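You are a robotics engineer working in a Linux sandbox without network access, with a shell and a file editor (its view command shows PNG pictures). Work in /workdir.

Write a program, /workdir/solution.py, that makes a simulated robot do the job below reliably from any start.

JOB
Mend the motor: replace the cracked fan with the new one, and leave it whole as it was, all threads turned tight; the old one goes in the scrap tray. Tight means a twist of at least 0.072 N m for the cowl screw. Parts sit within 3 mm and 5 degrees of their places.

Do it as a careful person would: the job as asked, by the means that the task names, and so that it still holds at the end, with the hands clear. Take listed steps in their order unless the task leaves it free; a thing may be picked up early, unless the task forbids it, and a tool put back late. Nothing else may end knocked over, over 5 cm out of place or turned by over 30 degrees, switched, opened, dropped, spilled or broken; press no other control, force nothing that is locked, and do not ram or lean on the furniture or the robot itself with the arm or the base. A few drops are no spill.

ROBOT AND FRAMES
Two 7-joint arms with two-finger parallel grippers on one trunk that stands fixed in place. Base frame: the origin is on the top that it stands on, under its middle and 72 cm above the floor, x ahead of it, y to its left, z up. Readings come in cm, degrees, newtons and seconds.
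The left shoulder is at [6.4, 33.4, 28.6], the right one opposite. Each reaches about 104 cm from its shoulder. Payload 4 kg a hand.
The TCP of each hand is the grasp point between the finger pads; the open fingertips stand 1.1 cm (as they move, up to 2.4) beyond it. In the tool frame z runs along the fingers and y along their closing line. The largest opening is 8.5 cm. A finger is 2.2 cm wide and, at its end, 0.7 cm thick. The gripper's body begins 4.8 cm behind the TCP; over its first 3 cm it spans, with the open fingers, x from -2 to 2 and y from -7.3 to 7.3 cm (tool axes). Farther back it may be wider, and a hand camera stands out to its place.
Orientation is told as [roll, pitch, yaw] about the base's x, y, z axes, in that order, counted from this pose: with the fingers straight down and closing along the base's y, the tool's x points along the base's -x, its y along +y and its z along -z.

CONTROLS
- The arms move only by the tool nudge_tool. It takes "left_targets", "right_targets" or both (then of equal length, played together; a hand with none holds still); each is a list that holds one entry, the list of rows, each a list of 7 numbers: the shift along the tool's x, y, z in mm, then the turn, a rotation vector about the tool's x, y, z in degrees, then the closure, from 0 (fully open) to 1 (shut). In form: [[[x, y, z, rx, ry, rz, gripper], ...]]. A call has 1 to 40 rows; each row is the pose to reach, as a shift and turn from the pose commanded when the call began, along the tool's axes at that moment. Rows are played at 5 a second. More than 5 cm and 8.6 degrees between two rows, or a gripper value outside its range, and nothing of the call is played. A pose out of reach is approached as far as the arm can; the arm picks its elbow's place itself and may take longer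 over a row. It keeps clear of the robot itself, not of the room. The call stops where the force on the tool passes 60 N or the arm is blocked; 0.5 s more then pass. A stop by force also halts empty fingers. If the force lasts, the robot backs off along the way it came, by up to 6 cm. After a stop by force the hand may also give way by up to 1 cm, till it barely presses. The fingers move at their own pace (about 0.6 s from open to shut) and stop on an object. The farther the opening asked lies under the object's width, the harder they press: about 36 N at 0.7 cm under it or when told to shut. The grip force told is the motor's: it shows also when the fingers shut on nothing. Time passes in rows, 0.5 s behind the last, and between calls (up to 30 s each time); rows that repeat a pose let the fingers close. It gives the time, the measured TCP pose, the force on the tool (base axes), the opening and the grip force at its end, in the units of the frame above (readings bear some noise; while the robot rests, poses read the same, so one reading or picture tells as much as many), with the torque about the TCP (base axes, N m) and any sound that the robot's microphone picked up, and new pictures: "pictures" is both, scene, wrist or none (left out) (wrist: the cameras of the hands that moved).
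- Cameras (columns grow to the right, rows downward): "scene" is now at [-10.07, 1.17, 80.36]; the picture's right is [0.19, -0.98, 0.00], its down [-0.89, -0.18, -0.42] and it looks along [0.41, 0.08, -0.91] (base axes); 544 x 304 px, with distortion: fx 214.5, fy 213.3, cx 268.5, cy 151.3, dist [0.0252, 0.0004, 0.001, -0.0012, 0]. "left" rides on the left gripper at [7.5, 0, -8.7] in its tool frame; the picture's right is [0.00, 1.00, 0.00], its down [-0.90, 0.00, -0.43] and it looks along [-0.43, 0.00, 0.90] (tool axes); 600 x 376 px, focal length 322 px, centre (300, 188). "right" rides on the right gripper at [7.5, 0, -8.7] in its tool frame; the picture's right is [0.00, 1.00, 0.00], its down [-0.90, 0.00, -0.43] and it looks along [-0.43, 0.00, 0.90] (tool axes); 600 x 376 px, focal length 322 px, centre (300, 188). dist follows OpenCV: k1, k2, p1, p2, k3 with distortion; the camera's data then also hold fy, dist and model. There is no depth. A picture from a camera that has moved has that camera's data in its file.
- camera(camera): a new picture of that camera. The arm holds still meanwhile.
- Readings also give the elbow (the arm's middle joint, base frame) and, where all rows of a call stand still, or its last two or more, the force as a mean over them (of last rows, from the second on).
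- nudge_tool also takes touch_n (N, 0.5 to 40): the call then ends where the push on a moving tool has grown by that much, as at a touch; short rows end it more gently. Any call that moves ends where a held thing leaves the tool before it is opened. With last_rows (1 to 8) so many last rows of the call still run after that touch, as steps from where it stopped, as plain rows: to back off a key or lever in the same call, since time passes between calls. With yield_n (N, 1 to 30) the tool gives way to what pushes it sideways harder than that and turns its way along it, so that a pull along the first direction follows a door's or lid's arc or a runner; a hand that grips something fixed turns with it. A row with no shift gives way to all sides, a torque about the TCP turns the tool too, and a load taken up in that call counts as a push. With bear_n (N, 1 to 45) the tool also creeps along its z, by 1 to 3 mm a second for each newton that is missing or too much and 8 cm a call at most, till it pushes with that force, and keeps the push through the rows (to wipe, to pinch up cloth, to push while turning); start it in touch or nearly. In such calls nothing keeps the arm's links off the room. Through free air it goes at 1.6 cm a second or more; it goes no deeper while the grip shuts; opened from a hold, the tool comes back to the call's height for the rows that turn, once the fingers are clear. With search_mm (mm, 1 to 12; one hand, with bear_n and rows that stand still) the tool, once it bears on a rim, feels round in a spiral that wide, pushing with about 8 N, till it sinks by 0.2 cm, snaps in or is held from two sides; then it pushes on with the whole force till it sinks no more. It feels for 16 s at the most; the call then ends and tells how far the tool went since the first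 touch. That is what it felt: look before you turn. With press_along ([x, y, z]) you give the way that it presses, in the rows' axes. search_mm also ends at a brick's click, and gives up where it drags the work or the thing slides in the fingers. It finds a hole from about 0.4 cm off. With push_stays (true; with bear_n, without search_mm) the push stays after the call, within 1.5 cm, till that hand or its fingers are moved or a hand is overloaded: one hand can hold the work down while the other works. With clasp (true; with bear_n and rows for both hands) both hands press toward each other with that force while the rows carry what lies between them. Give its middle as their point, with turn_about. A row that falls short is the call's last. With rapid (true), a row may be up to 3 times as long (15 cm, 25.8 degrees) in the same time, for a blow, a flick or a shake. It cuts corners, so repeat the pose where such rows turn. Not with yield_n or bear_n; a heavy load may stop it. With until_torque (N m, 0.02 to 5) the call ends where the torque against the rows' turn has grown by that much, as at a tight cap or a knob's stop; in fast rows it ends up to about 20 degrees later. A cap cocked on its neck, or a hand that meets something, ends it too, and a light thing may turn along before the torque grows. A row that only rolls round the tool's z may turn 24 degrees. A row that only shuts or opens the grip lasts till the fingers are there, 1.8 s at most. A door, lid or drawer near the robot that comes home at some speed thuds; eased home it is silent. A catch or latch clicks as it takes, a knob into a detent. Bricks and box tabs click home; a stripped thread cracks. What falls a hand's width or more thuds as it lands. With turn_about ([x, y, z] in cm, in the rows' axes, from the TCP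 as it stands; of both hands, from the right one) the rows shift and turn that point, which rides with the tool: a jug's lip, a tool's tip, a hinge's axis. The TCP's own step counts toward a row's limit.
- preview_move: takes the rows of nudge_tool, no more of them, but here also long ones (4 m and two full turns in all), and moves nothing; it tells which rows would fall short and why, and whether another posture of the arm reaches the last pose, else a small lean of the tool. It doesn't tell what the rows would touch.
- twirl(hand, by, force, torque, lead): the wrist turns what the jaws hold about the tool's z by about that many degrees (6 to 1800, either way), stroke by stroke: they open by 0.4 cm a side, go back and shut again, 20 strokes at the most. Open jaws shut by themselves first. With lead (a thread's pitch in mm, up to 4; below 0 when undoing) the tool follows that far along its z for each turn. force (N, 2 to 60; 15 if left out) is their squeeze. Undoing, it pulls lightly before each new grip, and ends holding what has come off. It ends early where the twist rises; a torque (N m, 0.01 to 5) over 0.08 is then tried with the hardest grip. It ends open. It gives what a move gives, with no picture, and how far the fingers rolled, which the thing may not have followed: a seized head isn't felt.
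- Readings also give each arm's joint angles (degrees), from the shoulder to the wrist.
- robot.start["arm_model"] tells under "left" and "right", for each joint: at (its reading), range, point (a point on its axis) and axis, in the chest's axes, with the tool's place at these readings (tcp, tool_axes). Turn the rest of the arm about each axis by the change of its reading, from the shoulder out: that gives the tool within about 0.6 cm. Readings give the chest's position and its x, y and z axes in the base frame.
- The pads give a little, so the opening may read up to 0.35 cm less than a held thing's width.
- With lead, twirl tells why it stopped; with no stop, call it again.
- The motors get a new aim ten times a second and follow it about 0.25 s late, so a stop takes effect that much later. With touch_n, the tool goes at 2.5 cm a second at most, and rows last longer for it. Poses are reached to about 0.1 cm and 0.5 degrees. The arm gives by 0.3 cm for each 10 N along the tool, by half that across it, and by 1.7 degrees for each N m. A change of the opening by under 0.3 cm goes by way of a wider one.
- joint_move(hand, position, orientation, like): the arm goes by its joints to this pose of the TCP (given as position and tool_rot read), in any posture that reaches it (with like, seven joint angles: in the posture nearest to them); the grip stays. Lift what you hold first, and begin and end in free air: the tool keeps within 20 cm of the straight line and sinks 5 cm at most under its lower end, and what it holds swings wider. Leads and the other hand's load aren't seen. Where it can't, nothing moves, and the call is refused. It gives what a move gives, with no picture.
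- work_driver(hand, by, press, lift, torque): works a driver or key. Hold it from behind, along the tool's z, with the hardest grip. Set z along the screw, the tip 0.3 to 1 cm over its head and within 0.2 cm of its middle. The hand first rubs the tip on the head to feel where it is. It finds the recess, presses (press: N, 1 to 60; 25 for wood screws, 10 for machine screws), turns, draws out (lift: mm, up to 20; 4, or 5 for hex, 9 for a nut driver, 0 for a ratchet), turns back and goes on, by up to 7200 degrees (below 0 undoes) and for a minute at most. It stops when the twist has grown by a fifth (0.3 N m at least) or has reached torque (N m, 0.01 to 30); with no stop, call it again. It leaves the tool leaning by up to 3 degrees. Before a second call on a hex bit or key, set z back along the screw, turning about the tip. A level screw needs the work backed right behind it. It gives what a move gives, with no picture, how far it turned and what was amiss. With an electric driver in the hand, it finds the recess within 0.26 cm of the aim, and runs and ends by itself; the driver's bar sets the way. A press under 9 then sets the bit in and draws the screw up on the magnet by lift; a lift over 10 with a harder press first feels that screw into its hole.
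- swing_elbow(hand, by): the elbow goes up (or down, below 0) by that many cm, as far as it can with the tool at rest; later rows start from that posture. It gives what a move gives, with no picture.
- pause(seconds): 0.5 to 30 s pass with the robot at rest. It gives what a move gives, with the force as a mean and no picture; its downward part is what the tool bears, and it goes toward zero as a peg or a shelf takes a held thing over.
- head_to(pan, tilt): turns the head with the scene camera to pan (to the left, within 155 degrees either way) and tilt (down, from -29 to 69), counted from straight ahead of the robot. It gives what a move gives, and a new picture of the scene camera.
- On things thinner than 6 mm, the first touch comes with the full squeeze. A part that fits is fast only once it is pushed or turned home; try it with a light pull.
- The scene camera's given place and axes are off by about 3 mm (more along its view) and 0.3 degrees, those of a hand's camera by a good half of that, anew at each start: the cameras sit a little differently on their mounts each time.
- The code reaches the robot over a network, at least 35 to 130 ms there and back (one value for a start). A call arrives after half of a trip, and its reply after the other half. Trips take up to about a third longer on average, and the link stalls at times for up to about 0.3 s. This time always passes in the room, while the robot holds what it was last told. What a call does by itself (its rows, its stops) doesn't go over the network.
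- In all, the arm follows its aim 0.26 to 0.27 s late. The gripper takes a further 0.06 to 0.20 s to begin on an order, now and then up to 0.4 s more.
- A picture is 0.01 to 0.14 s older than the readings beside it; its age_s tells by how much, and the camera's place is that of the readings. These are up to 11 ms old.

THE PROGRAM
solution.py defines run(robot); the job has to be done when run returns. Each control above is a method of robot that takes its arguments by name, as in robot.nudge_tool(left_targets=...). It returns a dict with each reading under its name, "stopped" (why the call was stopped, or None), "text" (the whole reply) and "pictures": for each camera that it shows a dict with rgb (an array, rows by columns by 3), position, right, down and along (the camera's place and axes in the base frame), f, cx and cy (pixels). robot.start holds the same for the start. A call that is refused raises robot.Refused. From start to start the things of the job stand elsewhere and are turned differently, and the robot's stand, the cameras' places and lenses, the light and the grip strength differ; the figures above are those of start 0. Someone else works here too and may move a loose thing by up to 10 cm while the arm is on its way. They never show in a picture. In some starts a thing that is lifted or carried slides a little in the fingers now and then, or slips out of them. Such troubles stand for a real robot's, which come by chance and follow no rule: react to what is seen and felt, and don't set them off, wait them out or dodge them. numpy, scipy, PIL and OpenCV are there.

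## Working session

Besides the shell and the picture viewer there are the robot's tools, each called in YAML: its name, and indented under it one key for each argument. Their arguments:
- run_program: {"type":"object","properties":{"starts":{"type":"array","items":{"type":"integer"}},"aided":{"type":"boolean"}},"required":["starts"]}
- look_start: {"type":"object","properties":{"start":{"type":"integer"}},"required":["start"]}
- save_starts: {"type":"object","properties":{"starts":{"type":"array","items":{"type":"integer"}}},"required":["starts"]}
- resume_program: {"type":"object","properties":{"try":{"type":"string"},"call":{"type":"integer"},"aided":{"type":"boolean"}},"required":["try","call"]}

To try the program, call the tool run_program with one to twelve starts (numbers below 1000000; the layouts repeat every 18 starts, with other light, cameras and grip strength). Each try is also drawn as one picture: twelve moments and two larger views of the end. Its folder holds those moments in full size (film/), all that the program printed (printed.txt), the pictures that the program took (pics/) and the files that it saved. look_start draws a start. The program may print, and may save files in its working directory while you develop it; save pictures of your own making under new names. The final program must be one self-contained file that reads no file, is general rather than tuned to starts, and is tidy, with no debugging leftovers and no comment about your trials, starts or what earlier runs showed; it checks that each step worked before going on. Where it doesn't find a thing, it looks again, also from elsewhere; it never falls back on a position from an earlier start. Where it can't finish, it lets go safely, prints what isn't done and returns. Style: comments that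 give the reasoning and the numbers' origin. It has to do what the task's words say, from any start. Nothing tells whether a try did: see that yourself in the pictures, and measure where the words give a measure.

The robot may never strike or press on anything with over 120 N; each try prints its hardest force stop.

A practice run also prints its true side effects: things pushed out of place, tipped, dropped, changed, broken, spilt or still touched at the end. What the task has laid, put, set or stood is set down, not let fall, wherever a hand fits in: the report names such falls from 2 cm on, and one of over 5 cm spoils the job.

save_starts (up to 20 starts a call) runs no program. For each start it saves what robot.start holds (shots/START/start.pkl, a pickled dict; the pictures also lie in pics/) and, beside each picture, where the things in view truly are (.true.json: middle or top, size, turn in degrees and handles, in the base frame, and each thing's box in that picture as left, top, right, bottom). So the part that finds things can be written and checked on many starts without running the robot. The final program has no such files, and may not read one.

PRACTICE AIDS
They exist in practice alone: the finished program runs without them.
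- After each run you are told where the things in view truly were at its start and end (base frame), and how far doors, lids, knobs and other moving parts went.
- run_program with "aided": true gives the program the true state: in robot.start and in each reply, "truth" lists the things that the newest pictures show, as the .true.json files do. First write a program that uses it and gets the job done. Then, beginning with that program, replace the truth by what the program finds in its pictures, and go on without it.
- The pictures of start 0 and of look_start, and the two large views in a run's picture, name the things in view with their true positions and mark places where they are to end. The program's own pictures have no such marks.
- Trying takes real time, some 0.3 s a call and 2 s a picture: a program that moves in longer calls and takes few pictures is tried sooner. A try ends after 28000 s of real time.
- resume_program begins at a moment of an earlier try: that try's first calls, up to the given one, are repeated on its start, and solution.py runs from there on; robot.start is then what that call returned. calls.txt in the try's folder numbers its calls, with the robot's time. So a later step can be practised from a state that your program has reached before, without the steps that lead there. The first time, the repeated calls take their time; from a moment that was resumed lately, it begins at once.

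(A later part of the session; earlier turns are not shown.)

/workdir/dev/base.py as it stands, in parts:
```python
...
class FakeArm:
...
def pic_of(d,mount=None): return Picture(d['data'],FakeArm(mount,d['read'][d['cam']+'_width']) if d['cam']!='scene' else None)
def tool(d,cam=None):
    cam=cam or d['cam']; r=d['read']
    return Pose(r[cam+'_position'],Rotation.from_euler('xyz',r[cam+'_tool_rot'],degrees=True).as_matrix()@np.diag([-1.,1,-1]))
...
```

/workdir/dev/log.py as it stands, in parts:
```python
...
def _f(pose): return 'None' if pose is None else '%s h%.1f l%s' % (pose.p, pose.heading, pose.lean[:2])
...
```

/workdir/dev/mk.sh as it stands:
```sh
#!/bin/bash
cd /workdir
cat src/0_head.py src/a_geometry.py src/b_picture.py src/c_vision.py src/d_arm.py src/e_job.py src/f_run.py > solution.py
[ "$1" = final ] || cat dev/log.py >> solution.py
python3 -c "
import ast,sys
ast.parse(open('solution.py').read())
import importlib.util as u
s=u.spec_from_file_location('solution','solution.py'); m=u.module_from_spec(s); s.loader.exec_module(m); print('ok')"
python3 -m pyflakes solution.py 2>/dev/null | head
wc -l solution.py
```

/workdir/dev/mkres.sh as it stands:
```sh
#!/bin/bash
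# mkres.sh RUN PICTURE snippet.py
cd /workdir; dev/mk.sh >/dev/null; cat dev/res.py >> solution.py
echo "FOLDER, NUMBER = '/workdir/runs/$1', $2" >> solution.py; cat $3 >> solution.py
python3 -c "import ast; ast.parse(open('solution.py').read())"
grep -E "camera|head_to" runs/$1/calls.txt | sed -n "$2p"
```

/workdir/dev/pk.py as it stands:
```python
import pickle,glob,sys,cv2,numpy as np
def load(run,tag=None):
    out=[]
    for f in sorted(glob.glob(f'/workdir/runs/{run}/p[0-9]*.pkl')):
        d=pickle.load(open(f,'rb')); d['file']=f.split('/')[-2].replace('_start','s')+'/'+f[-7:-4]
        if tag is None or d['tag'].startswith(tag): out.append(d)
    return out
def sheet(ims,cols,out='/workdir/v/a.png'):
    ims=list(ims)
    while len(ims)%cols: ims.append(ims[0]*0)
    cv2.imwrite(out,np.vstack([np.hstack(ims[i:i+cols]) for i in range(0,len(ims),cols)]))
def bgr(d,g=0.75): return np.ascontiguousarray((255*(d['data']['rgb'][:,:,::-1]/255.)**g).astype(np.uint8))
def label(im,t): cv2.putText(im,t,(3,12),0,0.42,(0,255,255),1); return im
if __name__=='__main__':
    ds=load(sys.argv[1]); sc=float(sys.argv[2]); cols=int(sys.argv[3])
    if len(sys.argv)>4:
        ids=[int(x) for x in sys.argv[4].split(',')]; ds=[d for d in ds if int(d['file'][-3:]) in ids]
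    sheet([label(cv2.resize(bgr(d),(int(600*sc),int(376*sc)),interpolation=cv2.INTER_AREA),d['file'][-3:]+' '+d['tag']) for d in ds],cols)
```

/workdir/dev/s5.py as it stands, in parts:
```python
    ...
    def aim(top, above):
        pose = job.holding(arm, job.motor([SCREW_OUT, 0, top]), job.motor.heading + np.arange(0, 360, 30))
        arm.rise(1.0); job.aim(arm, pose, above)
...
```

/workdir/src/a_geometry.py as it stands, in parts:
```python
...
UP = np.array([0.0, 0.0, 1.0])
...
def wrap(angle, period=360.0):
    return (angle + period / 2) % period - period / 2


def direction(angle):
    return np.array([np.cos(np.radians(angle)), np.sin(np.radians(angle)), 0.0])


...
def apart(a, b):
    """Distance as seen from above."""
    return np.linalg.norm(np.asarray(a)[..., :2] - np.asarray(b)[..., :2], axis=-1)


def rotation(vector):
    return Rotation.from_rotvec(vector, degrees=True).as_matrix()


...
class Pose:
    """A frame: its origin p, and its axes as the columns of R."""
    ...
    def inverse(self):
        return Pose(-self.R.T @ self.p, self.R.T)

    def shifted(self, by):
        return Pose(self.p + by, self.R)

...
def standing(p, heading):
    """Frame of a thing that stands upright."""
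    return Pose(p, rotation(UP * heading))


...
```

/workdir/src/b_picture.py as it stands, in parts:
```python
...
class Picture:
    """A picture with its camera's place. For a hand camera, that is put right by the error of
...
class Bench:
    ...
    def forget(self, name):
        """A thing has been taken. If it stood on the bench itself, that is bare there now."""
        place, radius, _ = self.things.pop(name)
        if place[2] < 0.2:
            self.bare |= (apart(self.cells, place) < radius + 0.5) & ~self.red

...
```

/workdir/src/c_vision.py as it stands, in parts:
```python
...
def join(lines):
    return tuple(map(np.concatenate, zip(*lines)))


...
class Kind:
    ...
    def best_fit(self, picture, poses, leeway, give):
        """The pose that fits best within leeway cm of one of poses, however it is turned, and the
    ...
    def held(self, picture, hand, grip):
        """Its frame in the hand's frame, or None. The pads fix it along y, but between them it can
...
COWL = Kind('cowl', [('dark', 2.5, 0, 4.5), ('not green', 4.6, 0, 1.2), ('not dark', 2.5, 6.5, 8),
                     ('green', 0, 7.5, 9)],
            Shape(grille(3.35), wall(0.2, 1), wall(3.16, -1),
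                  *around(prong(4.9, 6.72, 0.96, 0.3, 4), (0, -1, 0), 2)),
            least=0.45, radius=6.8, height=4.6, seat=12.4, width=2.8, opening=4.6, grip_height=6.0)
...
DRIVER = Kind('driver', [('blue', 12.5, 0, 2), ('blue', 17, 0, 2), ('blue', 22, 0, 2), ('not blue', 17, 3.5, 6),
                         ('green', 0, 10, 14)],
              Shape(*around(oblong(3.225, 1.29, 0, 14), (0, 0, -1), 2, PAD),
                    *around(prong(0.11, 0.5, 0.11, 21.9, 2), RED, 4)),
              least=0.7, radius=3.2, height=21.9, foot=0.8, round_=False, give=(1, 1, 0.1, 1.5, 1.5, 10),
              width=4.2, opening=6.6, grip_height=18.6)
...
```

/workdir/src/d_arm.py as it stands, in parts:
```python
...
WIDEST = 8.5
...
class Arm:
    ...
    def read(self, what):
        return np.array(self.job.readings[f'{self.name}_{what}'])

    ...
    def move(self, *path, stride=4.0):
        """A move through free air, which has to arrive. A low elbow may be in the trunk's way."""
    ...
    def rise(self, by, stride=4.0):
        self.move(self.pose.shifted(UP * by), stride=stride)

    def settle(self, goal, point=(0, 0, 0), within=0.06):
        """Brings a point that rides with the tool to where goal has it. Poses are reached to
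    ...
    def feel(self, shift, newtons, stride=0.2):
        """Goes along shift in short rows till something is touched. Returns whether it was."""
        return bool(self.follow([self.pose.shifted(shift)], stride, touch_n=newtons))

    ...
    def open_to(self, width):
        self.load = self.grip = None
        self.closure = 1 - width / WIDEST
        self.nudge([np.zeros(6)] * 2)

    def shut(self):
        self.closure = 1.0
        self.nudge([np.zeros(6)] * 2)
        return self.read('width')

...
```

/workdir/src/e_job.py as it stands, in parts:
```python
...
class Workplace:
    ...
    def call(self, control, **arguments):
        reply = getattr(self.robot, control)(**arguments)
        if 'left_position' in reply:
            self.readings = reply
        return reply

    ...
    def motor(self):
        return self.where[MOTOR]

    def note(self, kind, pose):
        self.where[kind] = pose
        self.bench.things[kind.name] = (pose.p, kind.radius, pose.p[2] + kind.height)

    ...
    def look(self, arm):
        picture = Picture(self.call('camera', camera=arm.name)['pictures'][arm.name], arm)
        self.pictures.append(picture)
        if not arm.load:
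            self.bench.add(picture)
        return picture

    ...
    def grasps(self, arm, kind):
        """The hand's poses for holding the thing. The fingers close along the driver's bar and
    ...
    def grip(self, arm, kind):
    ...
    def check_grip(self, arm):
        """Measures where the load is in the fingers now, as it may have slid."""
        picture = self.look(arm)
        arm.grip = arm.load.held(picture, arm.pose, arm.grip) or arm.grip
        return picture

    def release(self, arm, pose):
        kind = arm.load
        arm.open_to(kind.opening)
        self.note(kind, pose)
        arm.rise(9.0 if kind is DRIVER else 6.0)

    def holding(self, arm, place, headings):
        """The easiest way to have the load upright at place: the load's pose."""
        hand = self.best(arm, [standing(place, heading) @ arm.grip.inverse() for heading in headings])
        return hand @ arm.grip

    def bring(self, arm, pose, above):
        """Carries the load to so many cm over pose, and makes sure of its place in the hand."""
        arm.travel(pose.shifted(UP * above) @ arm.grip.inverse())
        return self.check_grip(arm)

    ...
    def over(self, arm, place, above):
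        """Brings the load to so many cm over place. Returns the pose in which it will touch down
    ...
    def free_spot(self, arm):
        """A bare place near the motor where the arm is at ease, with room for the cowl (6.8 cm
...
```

resume_program:
  try: "024_start26"
  call: 33
  aided: true

```text
start 26: the program ran to its end; ended at 457 s after 22 calls; force stops 0; side effects: ret driver power is still touched; picture: runs/032_start26/film.png
truly, at the start (base frame, cm): new fan middle [34.0, -2.7, 1.1], turned -106.0 degrees; fan cowl middle [44.5, 19.1, 14.7], turned 45.0 degrees; cowl screw middle [40.4, 15.0, 12.5], turned 45.0 degrees; cowl screw middle [48.6, 23.2, 12.5], turned 45.0 degrees; cracked fan middle [44.5, 19.1, 14.0], turned 45.0 degrees; scrap tray top [21.0, 23.5, 0.4], turned -60.0 degrees; electric cross screwdriver middle [58.6, 43.2, 15.9], turned 45.0 degrees; way bar (green end pushed in: it drives in; red: o middle [58.3, 43.5, 10.8], slid to -0.5 (shut -0.5, open 0.5); scrap tray middle [21.0, 23.5, 2.0], turned 30.0 degrees; leaflet middle [22.0, 57.2, 13.3], turned 46.0 degrees; electric cross screwdriver shaft middle [58.7, 43.2, 5.5], turned to -0.0 degrees (shut 0.0, open 360.0)
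truly, at the end (base frame, cm): new fan middle [34.0, -2.7, 1.1], turned -106.0 degrees; fan cowl middle [44.5, 19.1, 14.7], turned 45.0 degrees; cowl screw middle [48.6, 23.2, 13.2], turned 76.0 degrees; cracked fan middle [44.5, 19.1, 14.0], turned 45.0 degrees; scrap tray top [21.0, 23.5, 0.4], turned -60.0 degrees; electric cross screwdriver middle [48.5, 23.3, 29.0], turned 51.0 degrees; way bar (green end pushed in: it drives in; red: o middle [48.2, 23.6, 23.9], slid to -0.5 (shut -0.5, open 0.5); electric cross screwdriver shaft middle [48.6, 23.3, 18.6], turned to 20095.2 degrees (shut 0.0, open 360.0); scrap tray middle [21.0, 23.5, 2.0], turned 30.0 degrees
truly, parts that move: way bar (green end pushed in: it drives in; red: o slides from -5 (shut) to 5 (open) mm: -5 at the start, -5 to -5 on the way, -5 at the end; electric cross screwdriver shaft turns from 0 (shut) to 360 (open) degrees: -0 at the start, -0 to 20095.2 on the way, 20095.2 at the end
TRUE wd {'by': -3600, 'press': 12, 'lift': 4} ['turned: 0.0', 'stopped: it comes no further out'] 94 [ 5.85  0.17 13.74]
TRUE    [(array([ 5.76,  0.05, 13.  ]), 123.0, 0)]
TRUE wd {'by': -360, 'press': 6, 'lift': 18} ['turned: 0.0', 'stopped: nothing hangs on the bit'] 96 [ 5.68  0.34 17.49]
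TRUE    [(array([ 5.76,  0.05, 13.  ]), 73.0, 0)]
TRUE wd {'by': -7200, 'press': 10, 'lift': 8} ['turned: 0.0', 'stopped: the bit has found no recess'] 70 [ 5.94  0.18 13.85]
TRUE    [(array([ 5.83, -0.02, 13.  ]), 15.0, 0)]
TRUE wd {'by': -90, 'press': 8, 'lift': 20} ['turned: 0.0', 'stopped: the bit has found no recess'] 94 [ 5.61  0.18 13.87]
TRUE    [(array([ 5.76,  0.05, 13.2 ]), 76.0, 0)]
```

```bash
cd /workdir; cat > dev/s6.py <<'E'
def tl(job):
    return '/'.join('%d' % t.get('tilt') for t in job.readings.get('truth', []) if t['name'] == 'cowl screw')
def cw(job):
    return [t for t in job.readings.get('truth', []) if t['name'] == 'fan cowl'][0]
def snippet(job, arm):
    spot = job.free_spot(arm); rng = np.random.default_rng(0)
    pose, _ = job.over(arm, spot, 2.5)
    for i in range(24):
        out = [tl(job)]
        job.aim(arm, pose, 2.5); job.look(arm); p0 = arm.pose.p
        arm.feel(-UP * 1.5, 4.0, 0.5); out.append('1cm ' + tl(job)); p1 = arm.pose.p
        arm.feel(-UP * 2.0, 4.0); out.append('touch ' + tl(job)); p2 = arm.pose.p
        out.append('drift %s %s' % ((p1 - p0)[:2], (p2 - p1)[:2]))
        grasp, g = arm.pose, arm.grip
        reached = arm.pose @ arm.grip
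        arm.open_to(COWL.opening); out.append('open ' + tl(job))
        job.note(COWL, standing(reached.p * [1, 1, 0], reached.heading))
        arm.rise(6.0); out.append('up ' + tl(job))
        job.grip(arm, COWL); out.append('grip ' + tl(job))
        arm.feel(UP * 2.0, 12.0, 0.4); out.append('lift ' + tl(job))
        job.bench.forget('cowl')
        job.check_grip(arm)
        print('TRUE', i, ' | '.join(out))
        pose = standing(spot + np.r_[rng.uniform(-1, 1, 2), 0], pose.heading + rng.uniform(-8, 8))
E
dev/mkres.sh 024_start26 19 dev/s6.py
```

```text
82 171.9 s camera
```

resume_program:
  try: "024_start26"
  call: 82
  aided: true

```text
start 26: the program ran to its end; ended at 687 s after 422 calls; force stops 0; side effects: ret cowl is still touched; picture: runs/033_start26/film.png
truly, at the start (base frame, cm): new fan middle [34.0, -2.7, 1.1], turned -106.0 degrees; fan cowl middle [44.5, 19.1, 14.7], turned 45.0 degrees; cowl screw middle [40.4, 15.0, 12.5], turned 45.0 degrees; cowl screw middle [48.6, 23.2, 12.5], turned 45.0 degrees; cracked fan middle [44.5, 19.1, 14.0], turned 45.0 degrees; scrap tray top [21.0, 23.5, 0.4], turned -60.0 degrees; electric cross screwdriver middle [58.6, 43.2, 15.9], turned 45.0 degrees; way bar (green end pushed in: it drives in; red: o middle [58.3, 43.5, 10.8], slid to -0.5 (shut -0.5, open 0.5); scrap tray middle [21.0, 23.5, 2.0], turned 30.0 degrees; leaflet middle [22.0, 57.2, 13.3], turned 46.0 degrees; electric cross screwdriver shaft middle [58.7, 43.2, 5.5], turned to -0.0 degrees (shut 0.0, open 360.0)
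truly, at the end (base frame, cm): new fan middle [34.0, -2.7, 1.1], turned -106.0 degrees; fan cowl middle [28.3, 11.1, 4.4], turned 26.0 degrees; cowl screw middle [23.1, 8.5, 2.1], turned 37.0 degrees; cowl screw middle [33.5, 13.6, 2.2], turned 124.0 degrees; cracked fan middle [44.5, 19.1, 14.0], turned 45.0 degrees; scrap tray top [21.0, 23.5, 0.4], turned -60.0 degrees; scrap tray middle [21.0, 23.5, 2.0], turned 30.0 degrees; electric cross screwdriver middle [58.5, 42.9, 15.9], turned 45.0 degrees
truly, parts that move: way bar (green end pushed in: it drives in; red: o slides from -5 (shut) to 5 (open) mm: -5 at the start, -5 to -5 on the way, -5 at the end; electric cross screwdriver shaft turns from 0 (shut) to 360 (open) degrees: -0 at the start, -0 to 8521.3 on the way, 8521.3 at the end
2  0.22] [-0.04 -0.2 ] | open 0/0 | up 0/0 | grip 0/0 | lift 0/0
TRUE 3 0/0 | 1cm 1/1 | touch 0/0 | drift [-0.07 -0.09] [0.   0.16] | open 0/0 | up 0/0 | grip 0/0 | lift 0/0
TRUE 4 0/0 | 1cm 1/1 | touch 44/0 | drift [0.1  0.03] [-0.04  0.06] | open 44/0 | up 44/0 | grip 45/0 | lift 45/0
TRUE 5 45/0 | 1cm 46/1 | touch 44/0 | drift [-0.04 -0.02] [ 0.08 -0.14] | open 44/0 | up 44/0 | grip 44/0 | lift 44/0
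TRUE 6 44/0 | 1cm 44/1 | touch 44/0 | drift [0.09 0.01] [-0.02 -0.02] | open 45/0 | up 45/0 | grip 43/0 | lift 43/0
TRUE 7 43/0 | 1cm 44/1 | touch 44/0 | drift [ 0.02 -0.02] [-0.03  0.08] | open 44/0 | up 44/0 | grip 44/0 | lift 44/0
TRUE 8 44/0 | 1cm 45/1 | touch 44/0 | drift [-0.02  0.01] [0.07 0.03] | open 44/0 | up 44/0 | grip 44/0 | lift 44/0
TRUE 9 44/0 | 1cm 45/0 | touch 44/0 | drift [0.05 0.06] [-0.07  0.03] | open 44/0 | up 44/0 | grip 43/0 | lift 43/0
TRUE 10 43/0 | 1cm 44/1 | touch 44/0 | drift [ 0.13 -0.09] [-0.02  0.  ] | open 44/0 | up 44/0 | grip 44/0 | lift 44/0
TRUE 11 44/0 | 1cm 44/1 | touch 44/0 | drift [-0.09 -0.02] [ 0.11 -0.08] | open 44/0 | up 44/0 | grip 44/0 | lift 44/0
TRUE 12 44/0 | 1cm 44/0 | touch 44/0 | drift [-0.07  0.09] [0.03 0.03] | open 44/0 | up 44/0 | grip 52/0 | lift 0/0
TRUE 13 0/0 | 1cm 1/1 | touch 0/0 | drift [-0.02 -0.05] [ 0.1  -0.05] | open 0/0 | up 0/0 | grip 0/58 | lift 0/58
TRUE 14 0/58 | 1cm 1/58 | touch 0/58 | drift [ 0.15 -0.04] [-0.08 -0.14] | open 0/46 | up 0/46 | grip 0/52 | lift 0/0
TRUE 15 0/0 | 1cm 1/1 | touch 0/0 | drift [0.06 0.13] [ 0.02 -0.07] | open 0/0 | up 0/0 | grip 0/0 | lift 0/0
TRUE 16 0/0 | 1cm 1/1 | touch 0/0 | drift [0.04 0.14] [ 0.   -0.02] | open 0/0 | up 0/0 | grip 0/0 | lift 0/0
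TRUE 17 0/0 | 1cm 1/1 | touch 0/0 | drift [0.07 0.03] [0.04 0.02] | open 0/0 | up 0/0 | grip 0/0 | lift 0/0
TRUE 18 0/0 | 1cm 1/1 | touch 44/0 | drift [-0.11  0.01] [-0.02  0.02] | open 45/0 | up 45/0 | grip 44/0 | lift 44/0
TRUE 19 44/0 | 1cm 44/1 | touch 45/0 | drift [-0.08  0.06] [0.14 0.11] | open 45/0 | up 45/0 | grip 45/44 | lift 45/44
TRUE 20 45/44 | 1cm 43/45 | touch 45/45 | drift [-0.09  0.09] [ 0.04 -0.1 ] | open 45/45 | up 45/45 | grip 50/45 | lift 0/45
TRUE 21 0/45 | 1cm 1/43 | touch 0/45 | drift [-0.01 -0.01] [ 0.07 -0.03] | open 0/45 | up 0/45 | grip 0/45 | lift 0/45
TRUE 22 0/45 | 1cm 1/45 | touch 0/45 | drift [0.13 0.1 ] [-0.04 -0.14] | open 0/45 | up 0/45 | grip 0/45 | lift 0/45
TRUE 23 0/45 | 1cm 1/1 | touch 50/45 | drift [0.1 0.1] [-0.09 -0.1 ] | open 52/45 | up 52/45 | grip 51/47 | lift 0/0
```

```bash
cd /workdir; cat > dev/s6.py <<'E'
def tl(job):
    return [t.get('tilt') for t in job.readings.get('truth', []) if t['name'] == 'cowl screw']
def bad(job): return sum(t > 25 for t in tl(job))
def snippet(job, arm):
    import collections
    spot = job.free_spot(arm); rng = np.random.default_rng(1)
    pose, _ = job.over(arm, spot, 2.5)
    S = collections.defaultdict(list)
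    try:
      for i in range(100):
        v, gv = i % 4, (i // 4) % 3
        job.aim(arm, pose, 2.5)
        if i % 10 == 0: job.look(arm)
        if v == 0: arm.feel(-UP * 1.5, 4.0, 0.5); arm.feel(-UP * 2.0, 4.0)
        if v == 1: arm.feel(-UP * 3.2, 4.0, 0.15)
        if v == 2: arm.feel(-UP * 3.2, 4.0, 0.5)
        if v == 3: arm.feel(-UP * 1.75, 4.0, 0.5)
        arm.open_to(COWL.opening); a = bad(job); S['down', v].append(a)
        c = [t for t in job.readings['truth'] if t['name'] == 'fan cowl'][0]
        job.note(COWL, standing(np.array(c['centre']) * [1, 1, 0], c['yaw']))
        grasp = min(job.grasps(arm, COWL), key=lambda p: abs(wrap(p.heading - arm.pose.heading)))
        grasp = grasp.shifted(np.r_[rng.normal(0, 0.07, 2), 0])
        arm.settle(grasp)
        if gv == 1: arm.open_to(3.3)
        if gv == 2:
            job.call('nudge_tool', **{arm.name + '_targets': [[[0] * 6 + [1 - w / WIDEST] for w in np.arange(3.6, 2.2, -0.1)]]})
        arm.shut(); b = bad(job)
        if a < 2: S['grip', gv].append(b - a)
        arm.load, arm.grip = COWL, arm.pose.inverse() @ job.where[COWL]
        arm.feel(UP * 5.0, 12.0, 0.5); out = [a, b, tl(job)]
        for amp in (12, 20, 28, 36):
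            if not bad(job): break
            level = arm.pose
            arm.move(*[level @ Pose(R=rotation(amp * direction(a))) for a in range(0, 361, 45)], level)
            out.append((amp, tl(job))); S['rock', amp].append(bad(job))
        print(i, v, gv, out)
        if bad(job) or len(tl(job)) < 2: print('FAILED', i, out); job.look(arm); break
        pose = standing(spot + np.r_[rng.uniform(-1, 1, 2), 0], pose.heading + rng.uniform(-4, 4))
    finally:
        for k in sorted(S): print('TRUE', k, sum(S[k]), 'of', len(S[k]))
E
dev/mkres.sh 024_start26 19 dev/s6.py
```

```text
82 171.9 s camera
```

resume_program:
  try: "024_start26"
  call: 82
  aided: true

```text
start 26: the program ran to its end; ended at 486 s after 220 calls; force stops 0; side effects: ret cowl is still touched; picture: runs/034_start26/film.png
truly, at the start (base frame, cm): new fan middle [34.0, -2.7, 1.1], turned -106.0 degrees; fan cowl middle [44.5, 19.1, 14.7], turned 45.0 degrees; cowl screw middle [40.4, 15.0, 12.5], turned 45.0 degrees; cowl screw middle [48.6, 23.2, 12.5], turned 45.0 degrees; cracked fan middle [44.5, 19.1, 14.0], turned 45.0 degrees; scrap tray top [21.0, 23.5, 0.4], turned -60.0 degrees; electric cross screwdriver middle [58.6, 43.2, 15.9], turned 45.0 degrees; way bar (green end pushed in: it drives in; red: o middle [58.3, 43.5, 10.8], slid to -0.5 (shut -0.5, open 0.5); scrap tray middle [21.0, 23.5, 2.0], turned 30.0 degrees; leaflet middle [22.0, 57.2, 13.3], turned 46.0 degrees; electric cross screwdriver shaft middle [58.7, 43.2, 5.5], turned to -0.0 degrees (shut 0.0, open 360.0)
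truly, at the end (base frame, cm): new fan middle [34.0, -2.7, 1.1], turned -106.0 degrees; fan cowl middle [30.0, 9.4, 7.5], turned 57.0 degrees; cowl screw middle [24.0, 3.6, 0.4], turned 16.0 degrees; cowl screw middle [33.9, 13.9, 6.3], turned -177.0 degrees; cracked fan middle [44.5, 19.1, 14.0], turned 45.0 degrees; scrap tray top [21.0, 23.5, 0.4], turned -60.0 degrees; scrap tray middle [21.0, 23.5, 2.0], turned 30.0 degrees
truly, parts that move: way bar (green end pushed in: it drives in; red: o slides from -5 (shut) to 5 (open) mm: -5 at the start, -5 to -5 on the way, -5 at the end; electric cross screwdriver shaft turns from 0 (shut) to 360 (open) degrees: -0 at the start, -0 to 8521.3 on the way, 8521.3 at the end
TRUE ('down', 0) 1 of 5
TRUE ('down', 1) 3 of 5
TRUE ('down', 2) 0 of 5
TRUE ('down', 3) 0 of 4
TRUE ('grip', 0) 0 of 7
TRUE ('grip', 1) 1 of 7
TRUE ('grip', 2) 0 of 4
TRUE ('rock', 12) 1 of 3
TRUE ('rock', 20) 1 of 1
Refused: row 1 steps farther than a row can; nothing moved
```

```bash
cd /workdir; grep -E "^[0-9]+ [0-9] [0-9] " runs/034_start26/log.txt | grep -v "\[0, 0, \[[01], [01]\]\]"
```

```text
1 1 0 [2, 2, [44, 0], (12, [0, 0])]
13 1 0 [1, 1, [0, 0]]
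16 0 1 [1, 1, [44, 0], (12, [0, 0])]
```

```bash
cd /workdir; tail -12 runs/034_start26/log.txt | cut -c1-200; cat > dev/s7.py <<'E'
def tl(job):
    return [t.get('tilt') for t in job.readings.get('truth', []) if t['name'] == 'cowl screw']
def tt(job, tag):
    print('TRUE', tag, tl(job), [(t['name'][:8], t['centre'], t['yaw'], t.get('tilt')) for t in job.readings.get('truth', []) if t['name'] in ('fan cowl', 'electric cross screwdriver')])
def snippet(job, arm):
    top = job.where[DRIVER]([0, 0, DRIVER.height]); print('TRUE top', top)
    for i in range(4):
        pose = job.holding(arm, top - UP * 3.1, range(0, 360, 15))
        job.bring(arm, pose, 4.5); job.aim(arm, pose, 4.5); tt(job, 'over')
        arm.feel(-UP * 6.0, 2.0, 0.4); reached = arm.pose @ arm.grip; print('TRUE reached', reached.p, arm.read('contact_force'))
        job.release(arm, standing(reached.p, reached.heading)); pic = job.look(arm); tt(job, 'released')
        job.call('pause', seconds=20); tt(job, 'later')
        seen, share = COWL.best_fit(pic, [job.where[COWL]], 0.8, (0.5, 0.5, 0.3, 3, 3, 10)); print('TRUE seen', _f(seen), share)
        job.note(COWL, seen)
        grasp = min(job.grasps(arm, COWL), key=lambda p: abs(wrap(p.heading - arm.pose.heading)))
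        arm.feel(grasp.p - arm.pose.p, 8.0, 0.5); arm.settle(grasp); arm.shut(); tt(job, 'gripped')
        arm.load, arm.grip = COWL, arm.pose.inverse() @ job.where[COWL]
        arm.feel(UP * 5.0, 12.0, 0.5); job.bench.forget('cowl'); job.check_grip(arm); tt(job, 'lifted')
E
dev/mkres.sh 024_start26 19 dev/s7.py
```

```text
    reply = self.job.call('nudge_tool', **{f'{self.name}_targets': [rows]}, **options)
  File "solution.py", line 1463, in call
    r = _Job.call(self, control, **a)
  File "solution.py", line 828, in call
    reply = getattr(self.robot, control)(**arguments)
    return self._answer()
           ~~~~~~~~~~~~^^
Refused: row 1 steps farther than a row can; nothing moved

82 171.9 s camera
```

resume_program:
  try: "024_start26"
  call: 82
  aided: true

```text
start 26: the program ran to its end; ended at 341 s after 66 calls; force stops 0; side effects: ret cowl is still touched; picture: runs/035_start26/film.png
truly, at the start (base frame, cm): new fan middle [34.0, -2.7, 1.1], turned -106.0 degrees; fan cowl middle [44.5, 19.1, 14.7], turned 45.0 degrees; cowl screw middle [40.4, 15.0, 12.5], turned 45.0 degrees; cowl screw middle [48.6, 23.2, 12.5], turned 45.0 degrees; cracked fan middle [44.5, 19.1, 14.0], turned 45.0 degrees; scrap tray top [21.0, 23.5, 0.4], turned -60.0 degrees; electric cross screwdriver middle [58.6, 43.2, 15.9], turned 45.0 degrees; way bar (green end pushed in: it drives in; red: o middle [58.3, 43.5, 10.8], slid to -0.5 (shut -0.5, open 0.5); scrap tray middle [21.0, 23.5, 2.0], turned 30.0 degrees; leaflet middle [22.0, 57.2, 13.3], turned 46.0 degrees; electric cross screwdriver shaft middle [58.7, 43.2, 5.5], turned to -0.0 degrees (shut 0.0, open 360.0)
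truly, at the end (base frame, cm): new fan middle [34.0, -2.7, 1.1], turned -106.0 degrees; fan cowl middle [58.5, 43.0, 26.8], turned 105.0 degrees; cowl screw middle [59.9, 37.3, 24.6], turned 139.0 degrees; cowl screw middle [57.0, 48.5, 24.6], turned -140.0 degrees; cracked fan middle [44.5, 19.1, 14.0], turned 45.0 degrees; scrap tray top [21.0, 23.5, 0.4], turned -60.0 degrees; electric cross screwdriver middle [58.4, 43.1, 15.9], turned 153.0 degrees; leaflet middle [22.0, 57.2, 13.3], turned 46.0 degrees
truly, parts that move: way bar (green end pushed in: it drives in; red: o slides from -5 (shut) to 5 (open) mm: -5 at the start, -5 to -5 on the way, -5 at the end; electric cross screwdriver shaft turns from 0 (shut) to 360 (open) degrees: -0 at the start, -0 to 8521.3 on the way, 8521.3 at the end
ed [58.74 43.04 19.59] [-0.1 -0.1 -0.9]
TRUE released [1, 1] [('fan cowl', [58.6, 43.0, 21.9], 105.0, 1), ('electric', [58.5, 43.0, 15.9], 15.0, 1)]
TRUE later [1, 1] [('fan cowl', [58.6, 43.0, 21.9], 105.0, 1), ('electric', [58.5, 43.0, 15.9], 15.0, 1)]
TRUE seen [58.64 43.05 19.5 ] h105.0 l[-0.01  0.42] 0.6480446927374302
TRUE gripped [1, 1] [('fan cowl', [58.6, 43.1, 21.9], 105.0, 1), ('electric', [58.4, 43.1, 15.9], 15.0, 1)]
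TRUE lifted [1, 1] [('fan cowl', [58.7, 42.9, 26.9], 105.0, 1), ('electric', [58.4, 43.1, 15.9], 15.0, 1)]
TRUE over [1, 1] [('fan cowl', [58.7, 43.1, 26.4], 105.0, 1), ('electric', [58.4, 43.1, 15.9], 15.0, 1)]
TRUE reached [58.88 43.06 19.57] [-0.5 -0.3 -0.4]
TRUE released [2, 2] [('fan cowl', [58.8, 43.0, 21.9], 99.0, 2), ('electric', [58.3, 43.1, 15.9], -56.0, 2)]
TRUE later [2, 2] [('fan cowl', [58.8, 43.0, 21.9], 99.0, 2), ('electric', [58.3, 43.1, 15.9], -56.0, 2)]
TRUE seen [58.92 43.05 19.56] h-80.5 l[-0.33 -0.22] 0.6927374301675978
TRUE gripped [2, 2] [('fan cowl', [58.8, 43.0, 21.9], 99.0, 2), ('electric', [58.3, 43.1, 15.9], -56.0, 2)]
TRUE lifted [2, 2] [('fan cowl', [58.9, 43.0, 27.0], 99.0, 2), ('electric', [58.3, 43.1, 15.9], -56.0, 2)]
TRUE over [1, 1] [('fan cowl', [58.7, 43.1, 26.4], 105.0, 1), ('electric', [58.3, 43.1, 15.9], -56.0, 2)]
TRUE reached [58.81 43.03 19.53] [ 0.3 -0.2  0.4]
TRUE released [1, 1] [('fan cowl', [58.8, 42.9, 21.9], 95.0, 1), ('electric', [58.5, 43.0, 15.9], -128.0, 1)]
TRUE later [1, 1] [('fan cowl', [58.8, 42.9, 21.9], 95.0, 1), ('electric', [58.5, 43.0, 15.9], -128.0, 1)]
TRUE seen [58.84 43.   19.54] h94.7 l[0.11 0.13] 0.65
TRUE gripped [1, 1] [('fan cowl', [58.8, 43.0, 21.9], 95.0, 1), ('electric', [58.4, 43.1, 15.9], -128.0, 1)]
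TRUE lifted [1, 1] [('fan cowl', [58.8, 43.0, 26.9], 95.0, 1), ('electric', [58.4, 43.1, 15.9], -128.0, 1)]
TRUE over [1, 1] [('fan cowl', [58.6, 43.1, 26.5], 105.0, 1), ('electric', [58.4, 43.1, 15.9], -128.0, 1)]
TRUE reached [58.71 42.85 19.55] [0.5 0.5 0.8]
TRUE released [1, 1] [('fan cowl', [58.5, 43.0, 21.9], 105.0, 1), ('electric', [58.4, 43.1, 15.9], 153.0, 1)]
TRUE later [1, 1] [('fan cowl', [58.5, 43.0, 21.9], 105.0, 1), ('electric', [58.4, 43.1, 15.9], 153.0, 1)]
TRUE seen [58.51 43.03 19.55] h104.6 l[-0.13  0.15] 0.7078651685393258
TRUE gripped [1, 1] [('fan cowl', [58.5, 43.1, 21.9], 105.0, 1), ('electric', [58.4, 43.1, 15.9], 153.0, 1)]
TRUE lifted [2, 2] [('fan cowl', [58.5, 43.0, 26.8], 105.0, 2), ('electric', [58.4, 43.1, 15.9], 153.0, 1)]
```

```bash
cd /workdir; grep -E "TRUE|held|stop" runs/035_start26/log.txt | cut -c1-150; python3 dev/pk.py 035_start26 0.7 3 102,103,104
```

```text
    held cowl: [ 0.11 -0.02 -0.  ] h-0.2 l[0.67 0.37] (2.4s)
TRUE top [58.68 43.09 22.7 ]
    held cowl: [-0.08 -0.   -0.05] h-0.1 l[ 0.88 -0.14]
TRUE over [2, 2] [('fan cowl', [58.6, 43.1, 26.4], 105.0, 2), ('electric', [58.5, 42.9, 15.9], 45.0, 2)]
    stop: stopped in row 15 (left hand): the force on the tool changed by as much as was asked; the  [58.58 42.98 25.55] [-0.1 -0.1 -0.9]
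TRUE reached [58.74 43.04 19.59] [-0.1 -0.1 -0.9]
TRUE released [1, 1] [('fan cowl', [58.6, 43.0, 21.9], 105.0, 1), ('electric', [58.5, 43.0, 15.9], 15.0, 1)]
TRUE later [1, 1] [('fan cowl', [58.6, 43.0, 21.9], 105.0, 1), ('electric', [58.5, 43.0, 15.9], 15.0, 1)]
TRUE seen [58.64 43.05 19.5 ] h105.0 l[-0.01  0.42] 0.6480446927374302
TRUE gripped [1, 1] [('fan cowl', [58.6, 43.1, 21.9], 105.0, 1), ('electric', [58.4, 43.1, 15.9], 15.0, 1)]
    held cowl: [ 0.04 -0.03  0.03] h-0.1 l[-0.16  0.32]
TRUE lifted [1, 1] [('fan cowl', [58.7, 42.9, 26.9], 105.0, 1), ('electric', [58.4, 43.1, 15.9], 15.0, 1)]
    held cowl: [0.03 0.01 0.02] h0.0 l[ 0.17 -0.05]
TRUE over [1, 1] [('fan cowl', [58.7, 43.1, 26.4], 105.0, 1), ('electric', [58.4, 43.1, 15.9], 15.0, 1)]
    stop: stopped in row 14 (left hand): the force on the tool changed by as much as was asked; the  [58.91 43.01 25.49] [-0.5 -0.3 -0.4]
TRUE reached [58.88 43.06 19.57] [-0.5 -0.3 -0.4]
TRUE released [2, 2] [('fan cowl', [58.8, 43.0, 21.9], 99.0, 2), ('electric', [58.3, 43.1, 15.9], -56.0, 2)]
TRUE later [2, 2] [('fan cowl', [58.8, 43.0, 21.9], 99.0, 2), ('electric', [58.3, 43.1, 15.9], -56.0, 2)]
TRUE seen [58.92 43.05 19.56] h-80.5 l[-0.33 -0.22] 0.6927374301675978
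TRUE gripped [2, 2] [('fan cowl', [58.8, 43.0, 21.9], 99.0, 2), ('electric', [58.3, 43.1, 15.9], -56.0, 2)]
    held cowl: [-0.06 -0.07 -0.  ] h-0.1 l[0.05 0.25]
TRUE lifted [2, 2] [('fan cowl', [58.9, 43.0, 27.0], 99.0, 2), ('electric', [58.3, 43.1, 15.9], -56.0, 2)]
    held cowl: [ 0.02 -0.02 -0.  ] h0.0 l[-0.17  0.09]
TRUE over [1, 1] [('fan cowl', [58.7, 43.1, 26.4], 105.0, 1), ('electric', [58.3, 43.1, 15.9], -56.0, 2)]
    stop: stopped in row 15 (left hand): the force on the tool changed by as much as was asked; the  [58.84 43.03 25.52] [ 0.3 -0.2  0.4]
TRUE reached [58.81 43.03 19.53] [ 0.3 -0.2  0.4]
TRUE released [1, 1] [('fan cowl', [58.8, 42.9, 21.9], 95.0, 1), ('electric', [58.5, 43.0, 15.9], -128.0, 1)]
TRUE later [1, 1] [('fan cowl', [58.8, 42.9, 21.9], 95.0, 1), ('electric', [58.5, 43.0, 15.9], -128.0, 1)]
TRUE seen [58.84 43.   19.54] h94.7 l[0.11 0.13] 0.65
TRUE gripped [1, 1] [('fan cowl', [58.8, 43.0, 21.9], 95.0, 1), ('electric', [58.4, 43.1, 15.9], -128.0, 1)]
    held cowl: [ 0.09 -0.03 -0.02] h-0.0 l[-0.1   0.02]
TRUE lifted [1, 1] [('fan cowl', [58.8, 43.0, 26.9], 95.0, 1), ('electric', [58.4, 43.1, 15.9], -128.0, 1)]
    held cowl: [-0.02  0.01  0.01] h-0.1 l[0.36 0.  ]
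TRUE over [1, 1] [('fan cowl', [58.6, 43.1, 26.5], 105.0, 1), ('electric', [58.4, 43.1, 15.9], -128.0, 1)]
    stop: stopped in row 15 (left hand): the force on the tool changed by as much as was asked; the  [58.71 42.79 25.5 ] [0.5 0.5 0.8]
TRUE reached [58.71 42.85 19.55] [0.5 0.5 0.8]
TRUE released [1, 1] [('fan cowl', [58.5, 43.0, 21.9], 105.0, 1), ('electric', [58.4, 43.1, 15.9], 153.0, 1)]
TRUE later [1, 1] [('fan cowl', [58.5, 43.0, 21.9], 105.0, 1), ('electric', [58.4, 43.1, 15.9], 153.0, 1)]
TRUE seen [58.51 43.03 19.55] h104.6 l[-0.13  0.15] 0.7078651685393258
TRUE gripped [1, 1] [('fan cowl', [58.5, 43.1, 21.9], 105.0, 1), ('electric', [58.4, 43.1, 15.9], 153.0, 1)]
    held cowl: [0.01 0.   0.  ] h-0.0 l[-0.16  0.11]
TRUE lifted [2, 2] [('fan cowl', [58.5, 43.0, 26.8], 105.0, 2), ('electric', [58.4, 43.1, 15.9], 153.0, 1)]
```

View /workdir/v/a.png

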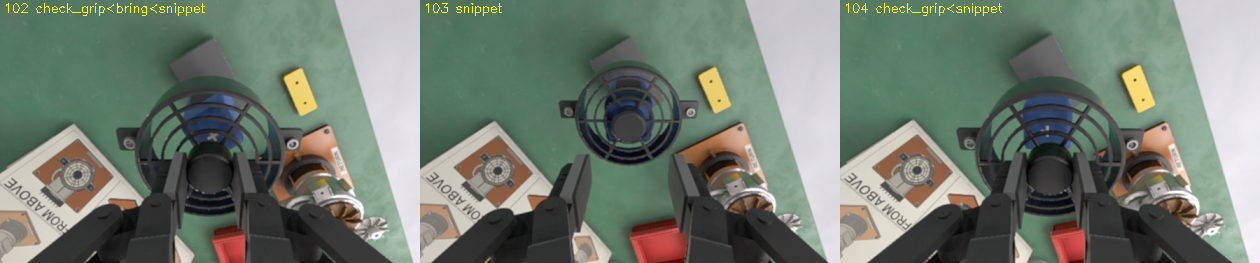

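```bash
cd /workdir; cat > dev/s8.py <<'E'
def sc(job):
    out = []
    for t in job.readings.get('truth', []):
        if t['name'] == 'cowl screw':
            p = job.motor.inverse()(t['centre']); out.append((np.sign(p[0]), '%+.2f %+.2f %.1f t%d' % (abs(p[0]) - 5.8, p[1], p[2], t['tilt'])))
    return ' ; '.join(s for _, s in sorted(out))
def snippet(job, arm):
    rng = np.random.default_rng(2)
    seat = job.holding(arm, job.motor.p + UP * COWL.seat, job.motor.heading + np.array([0, 180]))
    job.bring(arm, seat, 3.8)
    for i in range(40):
        stride = (0.2, 0.5)[i % 2]
        off = np.r_[rng.normal(0, 0.0 if i < 12 else 0.1, 2), 0]
        job.aim(arm, seat.shifted(job.motor.R @ off), 2.0)
        if i % 10 == 0: job.look(arm)
        arm.feel(-UP * 2.5, 4.0, stride)
        at = job.motor.inverse() @ arm.pose @ arm.grip
        s = 'I %d v%.1f off %s at %s h%.1f F%s | %s' % (i, stride, off[:2], at.p, wrap(at.heading, 180), arm.read('contact_force'), sc(job))
        if at.p[2] > 12.65:
            arm.feel(-UP * 0.8, 4.0); s += ' || again %.2f %s' % (arm.pose(arm.grip.p)[2], sc(job))
        arm.rise(2.0, 0.5)
        print(s, '| up', [t['tilt'] for t in job.readings['truth'] if t['name'] == 'cowl screw'])
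        if any(t['tilt'] > 25 for t in job.readings['truth'] if t['name'] == 'cowl screw'): print('FAILED', i); job.look(arm); break
E
dev/mkres.sh 024_start26 19 dev/s8.py
```

```text
82 171.9 s camera
```

resume_program:
  try: "024_start26"
  call: 82
  aided: true

```text
start 26: the program ran to its end; ended at 289 s after 94 calls; force stops 0; side effects: none; picture: runs/036_start26/film.png
truly, at the start (base frame, cm): new fan middle [34.0, -2.7, 1.1], turned -106.0 degrees; fan cowl middle [44.5, 19.1, 14.7], turned 45.0 degrees; cowl screw middle [40.4, 15.0, 12.5], turned 45.0 degrees; cowl screw middle [48.6, 23.2, 12.5], turned 45.0 degrees; cracked fan middle [44.5, 19.1, 14.0], turned 45.0 degrees; scrap tray top [21.0, 23.5, 0.4], turned -60.0 degrees; electric cross screwdriver middle [58.6, 43.2, 15.9], turned 45.0 degrees; way bar (green end pushed in: it drives in; red: o middle [58.3, 43.5, 10.8], slid to -0.5 (shut -0.5, open 0.5); scrap tray middle [21.0, 23.5, 2.0], turned 30.0 degrees; leaflet middle [22.0, 57.2, 13.3], turned 46.0 degrees; electric cross screwdriver shaft middle [58.7, 43.2, 5.5], turned to -0.0 degrees (shut 0.0, open 360.0)
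truly, at the end (base frame, cm): new fan middle [34.0, -2.7, 1.1], turned -106.0 degrees; fan cowl middle [44.6, 19.1, 14.7], turned 45.0 degrees; cowl screw middle [37.2, 7.7, 0.4], turned 119.0 degrees; cowl screw middle [48.6, 23.2, 13.0], turned 140.0 degrees; cracked fan middle [44.5, 19.1, 14.0], turned 45.0 degrees; scrap tray top [21.0, 23.5, 0.4], turned -60.0 degrees; electric cross screwdriver middle [58.5, 42.9, 15.9], turned 45.0 degrees; scrap tray middle [21.0, 23.5, 2.0], turned 30.0 degrees
truly, parts that move: way bar (green end pushed in: it drives in; red: o slides from -5 (shut) to 5 (open) mm: -5 at the start, -5 to -5 on the way, -5 at the end; electric cross screwdriver shaft turns from 0 (shut) to 360 (open) degrees: -0 at the start, -0 to 8521.3 on the way, 8521.3 at the end
<run_path>.Slipped: the cowl slipped out of the fingers
```

```bash
cd /workdir; grep -E "^I |held" runs/036_start26/log.txt | cut -c1-230
```

```text
    held cowl: [ 0.11 -0.03  0.  ] h-0.1 l[0.58 0.44]
    held cowl: [-0.04 -0.01 -0.  ] h-0.2 l[ 0.68 -0.48]
I 0 v0.2 off [0. 0.] at [ 0.03 -0.02 12.41] h0.0 F[ 0.9 -0.8 -0.6] | +0.04 +0.03 13.0 t0 ; -0.04 +0.05 13.0 t0 | up [1, 1]
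I 1 v0.5 off [0. 0.] at [ 0.05 -0.03 12.44] h-0.1 F[-0.6 -0.3  0.5] | +0.04 +0.03 13.0 t0 ; -0.04 +0.05 13.0 t0 | up [1, 1]
I 2 v0.2 off [0. 0.] at [ 0.06  0.01 12.55] h0.0 F[ 0.1 -0.1 -0.3] | +0.04 +0.03 13.0 t0 ; -0.04 +0.05 13.0 t0 | up [2, 2]
I 3 v0.5 off [0. 0.] at [ 0.05 -0.12 12.6 ] h0.0 F[-0.3  0.2 -0.7] | +0.04 +0.03 13.0 t0 ; -0.04 +0.05 13.0 t0 | up [2, 2]
I 4 v0.2 off [0. 0.] at [ 0.03 -0.12 12.64] h0.0 F[ 0.  -0.1  0.2] | +0.04 +0.03 13.0 t0 ; -0.04 +0.05 13.0 t0 | up [3, 3]
I 5 v0.5 off [0. 0.] at [ 0.06 -0.13 12.8 ] h0.0 F[ 0.4  1.5 -0.7] | +0.04 +0.03 13.0 t0 ; -0.04 +0.05 13.0 t0 || again 12.73 +0.04 +0.03 13.0 t0 ; -0.04 +0.05 13.0 t0 | up [4, 4]
I 6 v0.2 off [0. 0.] at [-0.08  0.07 13.35] h-0.1 F[-0.6  0.   0. ] | +0.25 +0.10 13.5 t3 ; -0.33 +0.19 13.1 t0 || again 13.36 +0.18 +0.03 13.4 t3 ; -0.33 +0.19 13.1 t0 | up [3, 3]
I 7 v0.5 off [0. 0.] at [ 0.05 -0.12 13.01] h-0.1 F[-0.6  0.1 -0.3] | +0.04 +0.03 13.0 t0 ; -0.04 +0.05 13.0 t0 || again 12.75 +0.04 +0.03 13.0 t0 ; -0.04 +0.05 13.0 t0 | up [4, 4]
I 8 v0.2 off [0. 0.] at [ 0.08  0.   12.85] h0.0 F[ 0.5 -0.2 -0.9] | +0.04 +0.03 13.0 t0 ; -0.04 +0.05 13.0 t0 || again 12.71 +0.04 +0.03 13.0 t0 ; -0.04 +0.05 13.0 t0 | up [3, 3]
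I 9 v0.5 off [0. 0.] at [-0.01 -0.07 12.75] h0.0 F[0.  0.9 0.5] | +0.04 +0.03 13.0 t0 ; -0.04 +0.05 13.0 t0 || again 12.76 +0.04 +0.03 13.0 t0 ; -0.04 +0.05 13.0 t0 | up [3, 3]
I 10 v0.2 off [0. 0.] at [ 0.    0.02 13.18] h0.2 F[ 1.8  0.5 -1. ] | +0.04 +0.03 13.0 t0 ; -0.04 +0.05 13.0 t0 || again 12.79 +0.04 +0.03 13.0 t0 ; -0.04 +0.05 13.0 t0 | up [1, 1]
I 11 v0.5 off [0. 0.] at [-0.01 -0.06 12.82] h0.2 F[0.2 1.8 0.9] | +0.04 +0.03 13.0 t0 ; -0.04 +0.05 13.0 t0 || again 12.84 +0.04 +0.03 13.0 t0 ; -0.04 +0.05 13.0 t0 | up [2, 2]
I 12 v0.2 off [-0.1   0.08] at [ 0.02  0.04 13.04] h0.3 F[ 2.8  0.7 -0.4] | +0.04 +0.03 13.0 t0 ; -0.04 +0.05 13.0 t0 || again 13.05 +0.04 +0.03 13.0 t0 ; -0.04 +0.05 13.0 t0 | up [4, 4]
    stop: stopped in row 7 (left hand): the held thing left the tool; the commanded pose is now the  [44.85 19.1  20.74] [-0.2 -0.7 -0.6]
```

```bash
cd /workdir; cat > dev/t21.py <<'E'
from base import *
rows=[]
for r in sorted(glob.glob('/workdir/runs/02[124]_start*'))+['/workdir/runs/026_start26','/workdir/runs/030_start10','/workdir/runs/035_start26']:
    for d in load(r.split('/')[-1]):
        if d['cam']=='scene' or not d['truth'] or d['load']!='cowl': continue
        S=[t for t in d['truth'] if t['name']=='cowl screw']; Cw=[t for t in d['truth'] if t['name']=='fan cowl']
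        if len(S)<2 or not Cw or max(t['tilt'] for t in S)>8: continue
        pic=pic_of(d,d['mount']); g=COWL.held(pic,tool(d),Pose(*d['grip']))
        if g is None: continue
        c=tool(d)@g; m=Pose(*d['where']['motor'])
        Mt=[t for t in d['T'].values() if t['name']=='cracked fan']
        rows.append(dict(file=d['file'],tag=d['tag'],bg='motor' if apart(c.p,m.p)<2 else 'bench',est=(c.p,c.R),prior=(lambda q:(q.p,q.R))(tool(d)@Pose(*d['grip'])),hand=(tool(d).p,tool(d).R),S=[t['centre'] for t in S],C=Cw[0],data=d['data'],mount=d['mount'],width=d['read'][d['cam']+'_width']))
pickle.dump(rows,open('/workdir/dev/heads2.pkl','wb')); print(len(rows))
E
cat > dev/t22.py <<'E'
from base import *
rows=pickle.load(open('/workdir/dev/heads2.pkl','rb'))
def frame(r):
    h=Pose(*r['hand']); return standing(r['est'][0],h.heading)   # x toward the camera, y along the ears
for r in rows:
    r['pic']=Picture(r['data'],FakeArm(r['mount'],r['width'])); F=frame(r); r['F']=F
    r['Sl']=np.array(sorted(F.inverse()(r['S']),key=lambda p:p[1]))
if __name__=='__main__':
  for bg in ('bench','motor'):
    R=[r for r in rows if r['bg']==bg]
    for key in ('est','prior'):
        e=np.array([r['F'].inverse()(Pose(*r[key])([0,0,2.3]))-r['F'].inverse()(r['C']['centre']) for r in R])
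        s=np.array([r['F'].inverse()(Pose(*r[key])([0,0,0]))-r['Sl'].mean(0) for r in R])
        l=np.array([r['F'].R.T@Pose(*r[key]).lean for r in R])
        print(bg,key,len(R),'centre',e.mean(0),e.std(0),'| foot-screws',s.mean(0),s.std(0),'| lean',l.mean(0)[:2],l.std(0)[:2])
    print(' screw spread',np.std([r['Sl'][1]-r['Sl'][0] for r in R],0)/2,np.mean([r['Sl'][1]-r['Sl'][0] for r in R],0)/2)
E
cd dev; python3 t21.py; python3 t22.py
```

```text
137
bench est 82 centre [0.033 0.006 0.019] [0.051 0.049 0.052] | foot-screws [ 0.026  0.044 -0.08 ] [0.079 0.078 0.046] | lean [0.137 0.23 ] [0.518 0.671]
bench prior 82 centre [0.019 0.015 0.012] [0.059 0.052 0.053] | foot-screws [ 0.021  0.049 -0.087] [0.089 0.094 0.049] | lean [0.046 0.017] [0.203 0.166]
 screw spread [0.044 0.031 0.06 ] [ 0.013  5.801 -0.009]
motor est 55 centre [0.012 0.028 0.015] [0.053 0.039 0.051] | foot-screws [-0.003  0.047 -0.085] [0.084 0.092 0.045] | lean [-0.126  0.628] [0.298 0.434]
motor prior 55 centre [-0.003  0.003 -0.005] [0.058 0.045 0.045] | foot-screws [ 0.007  0.027 -0.105] [0.086 0.078 0.038] | lean [0.002 0.007] [0.117 0.129]
 screw spread [0.052 0.031 0.039] [-0.023  5.802 -0.007]
```

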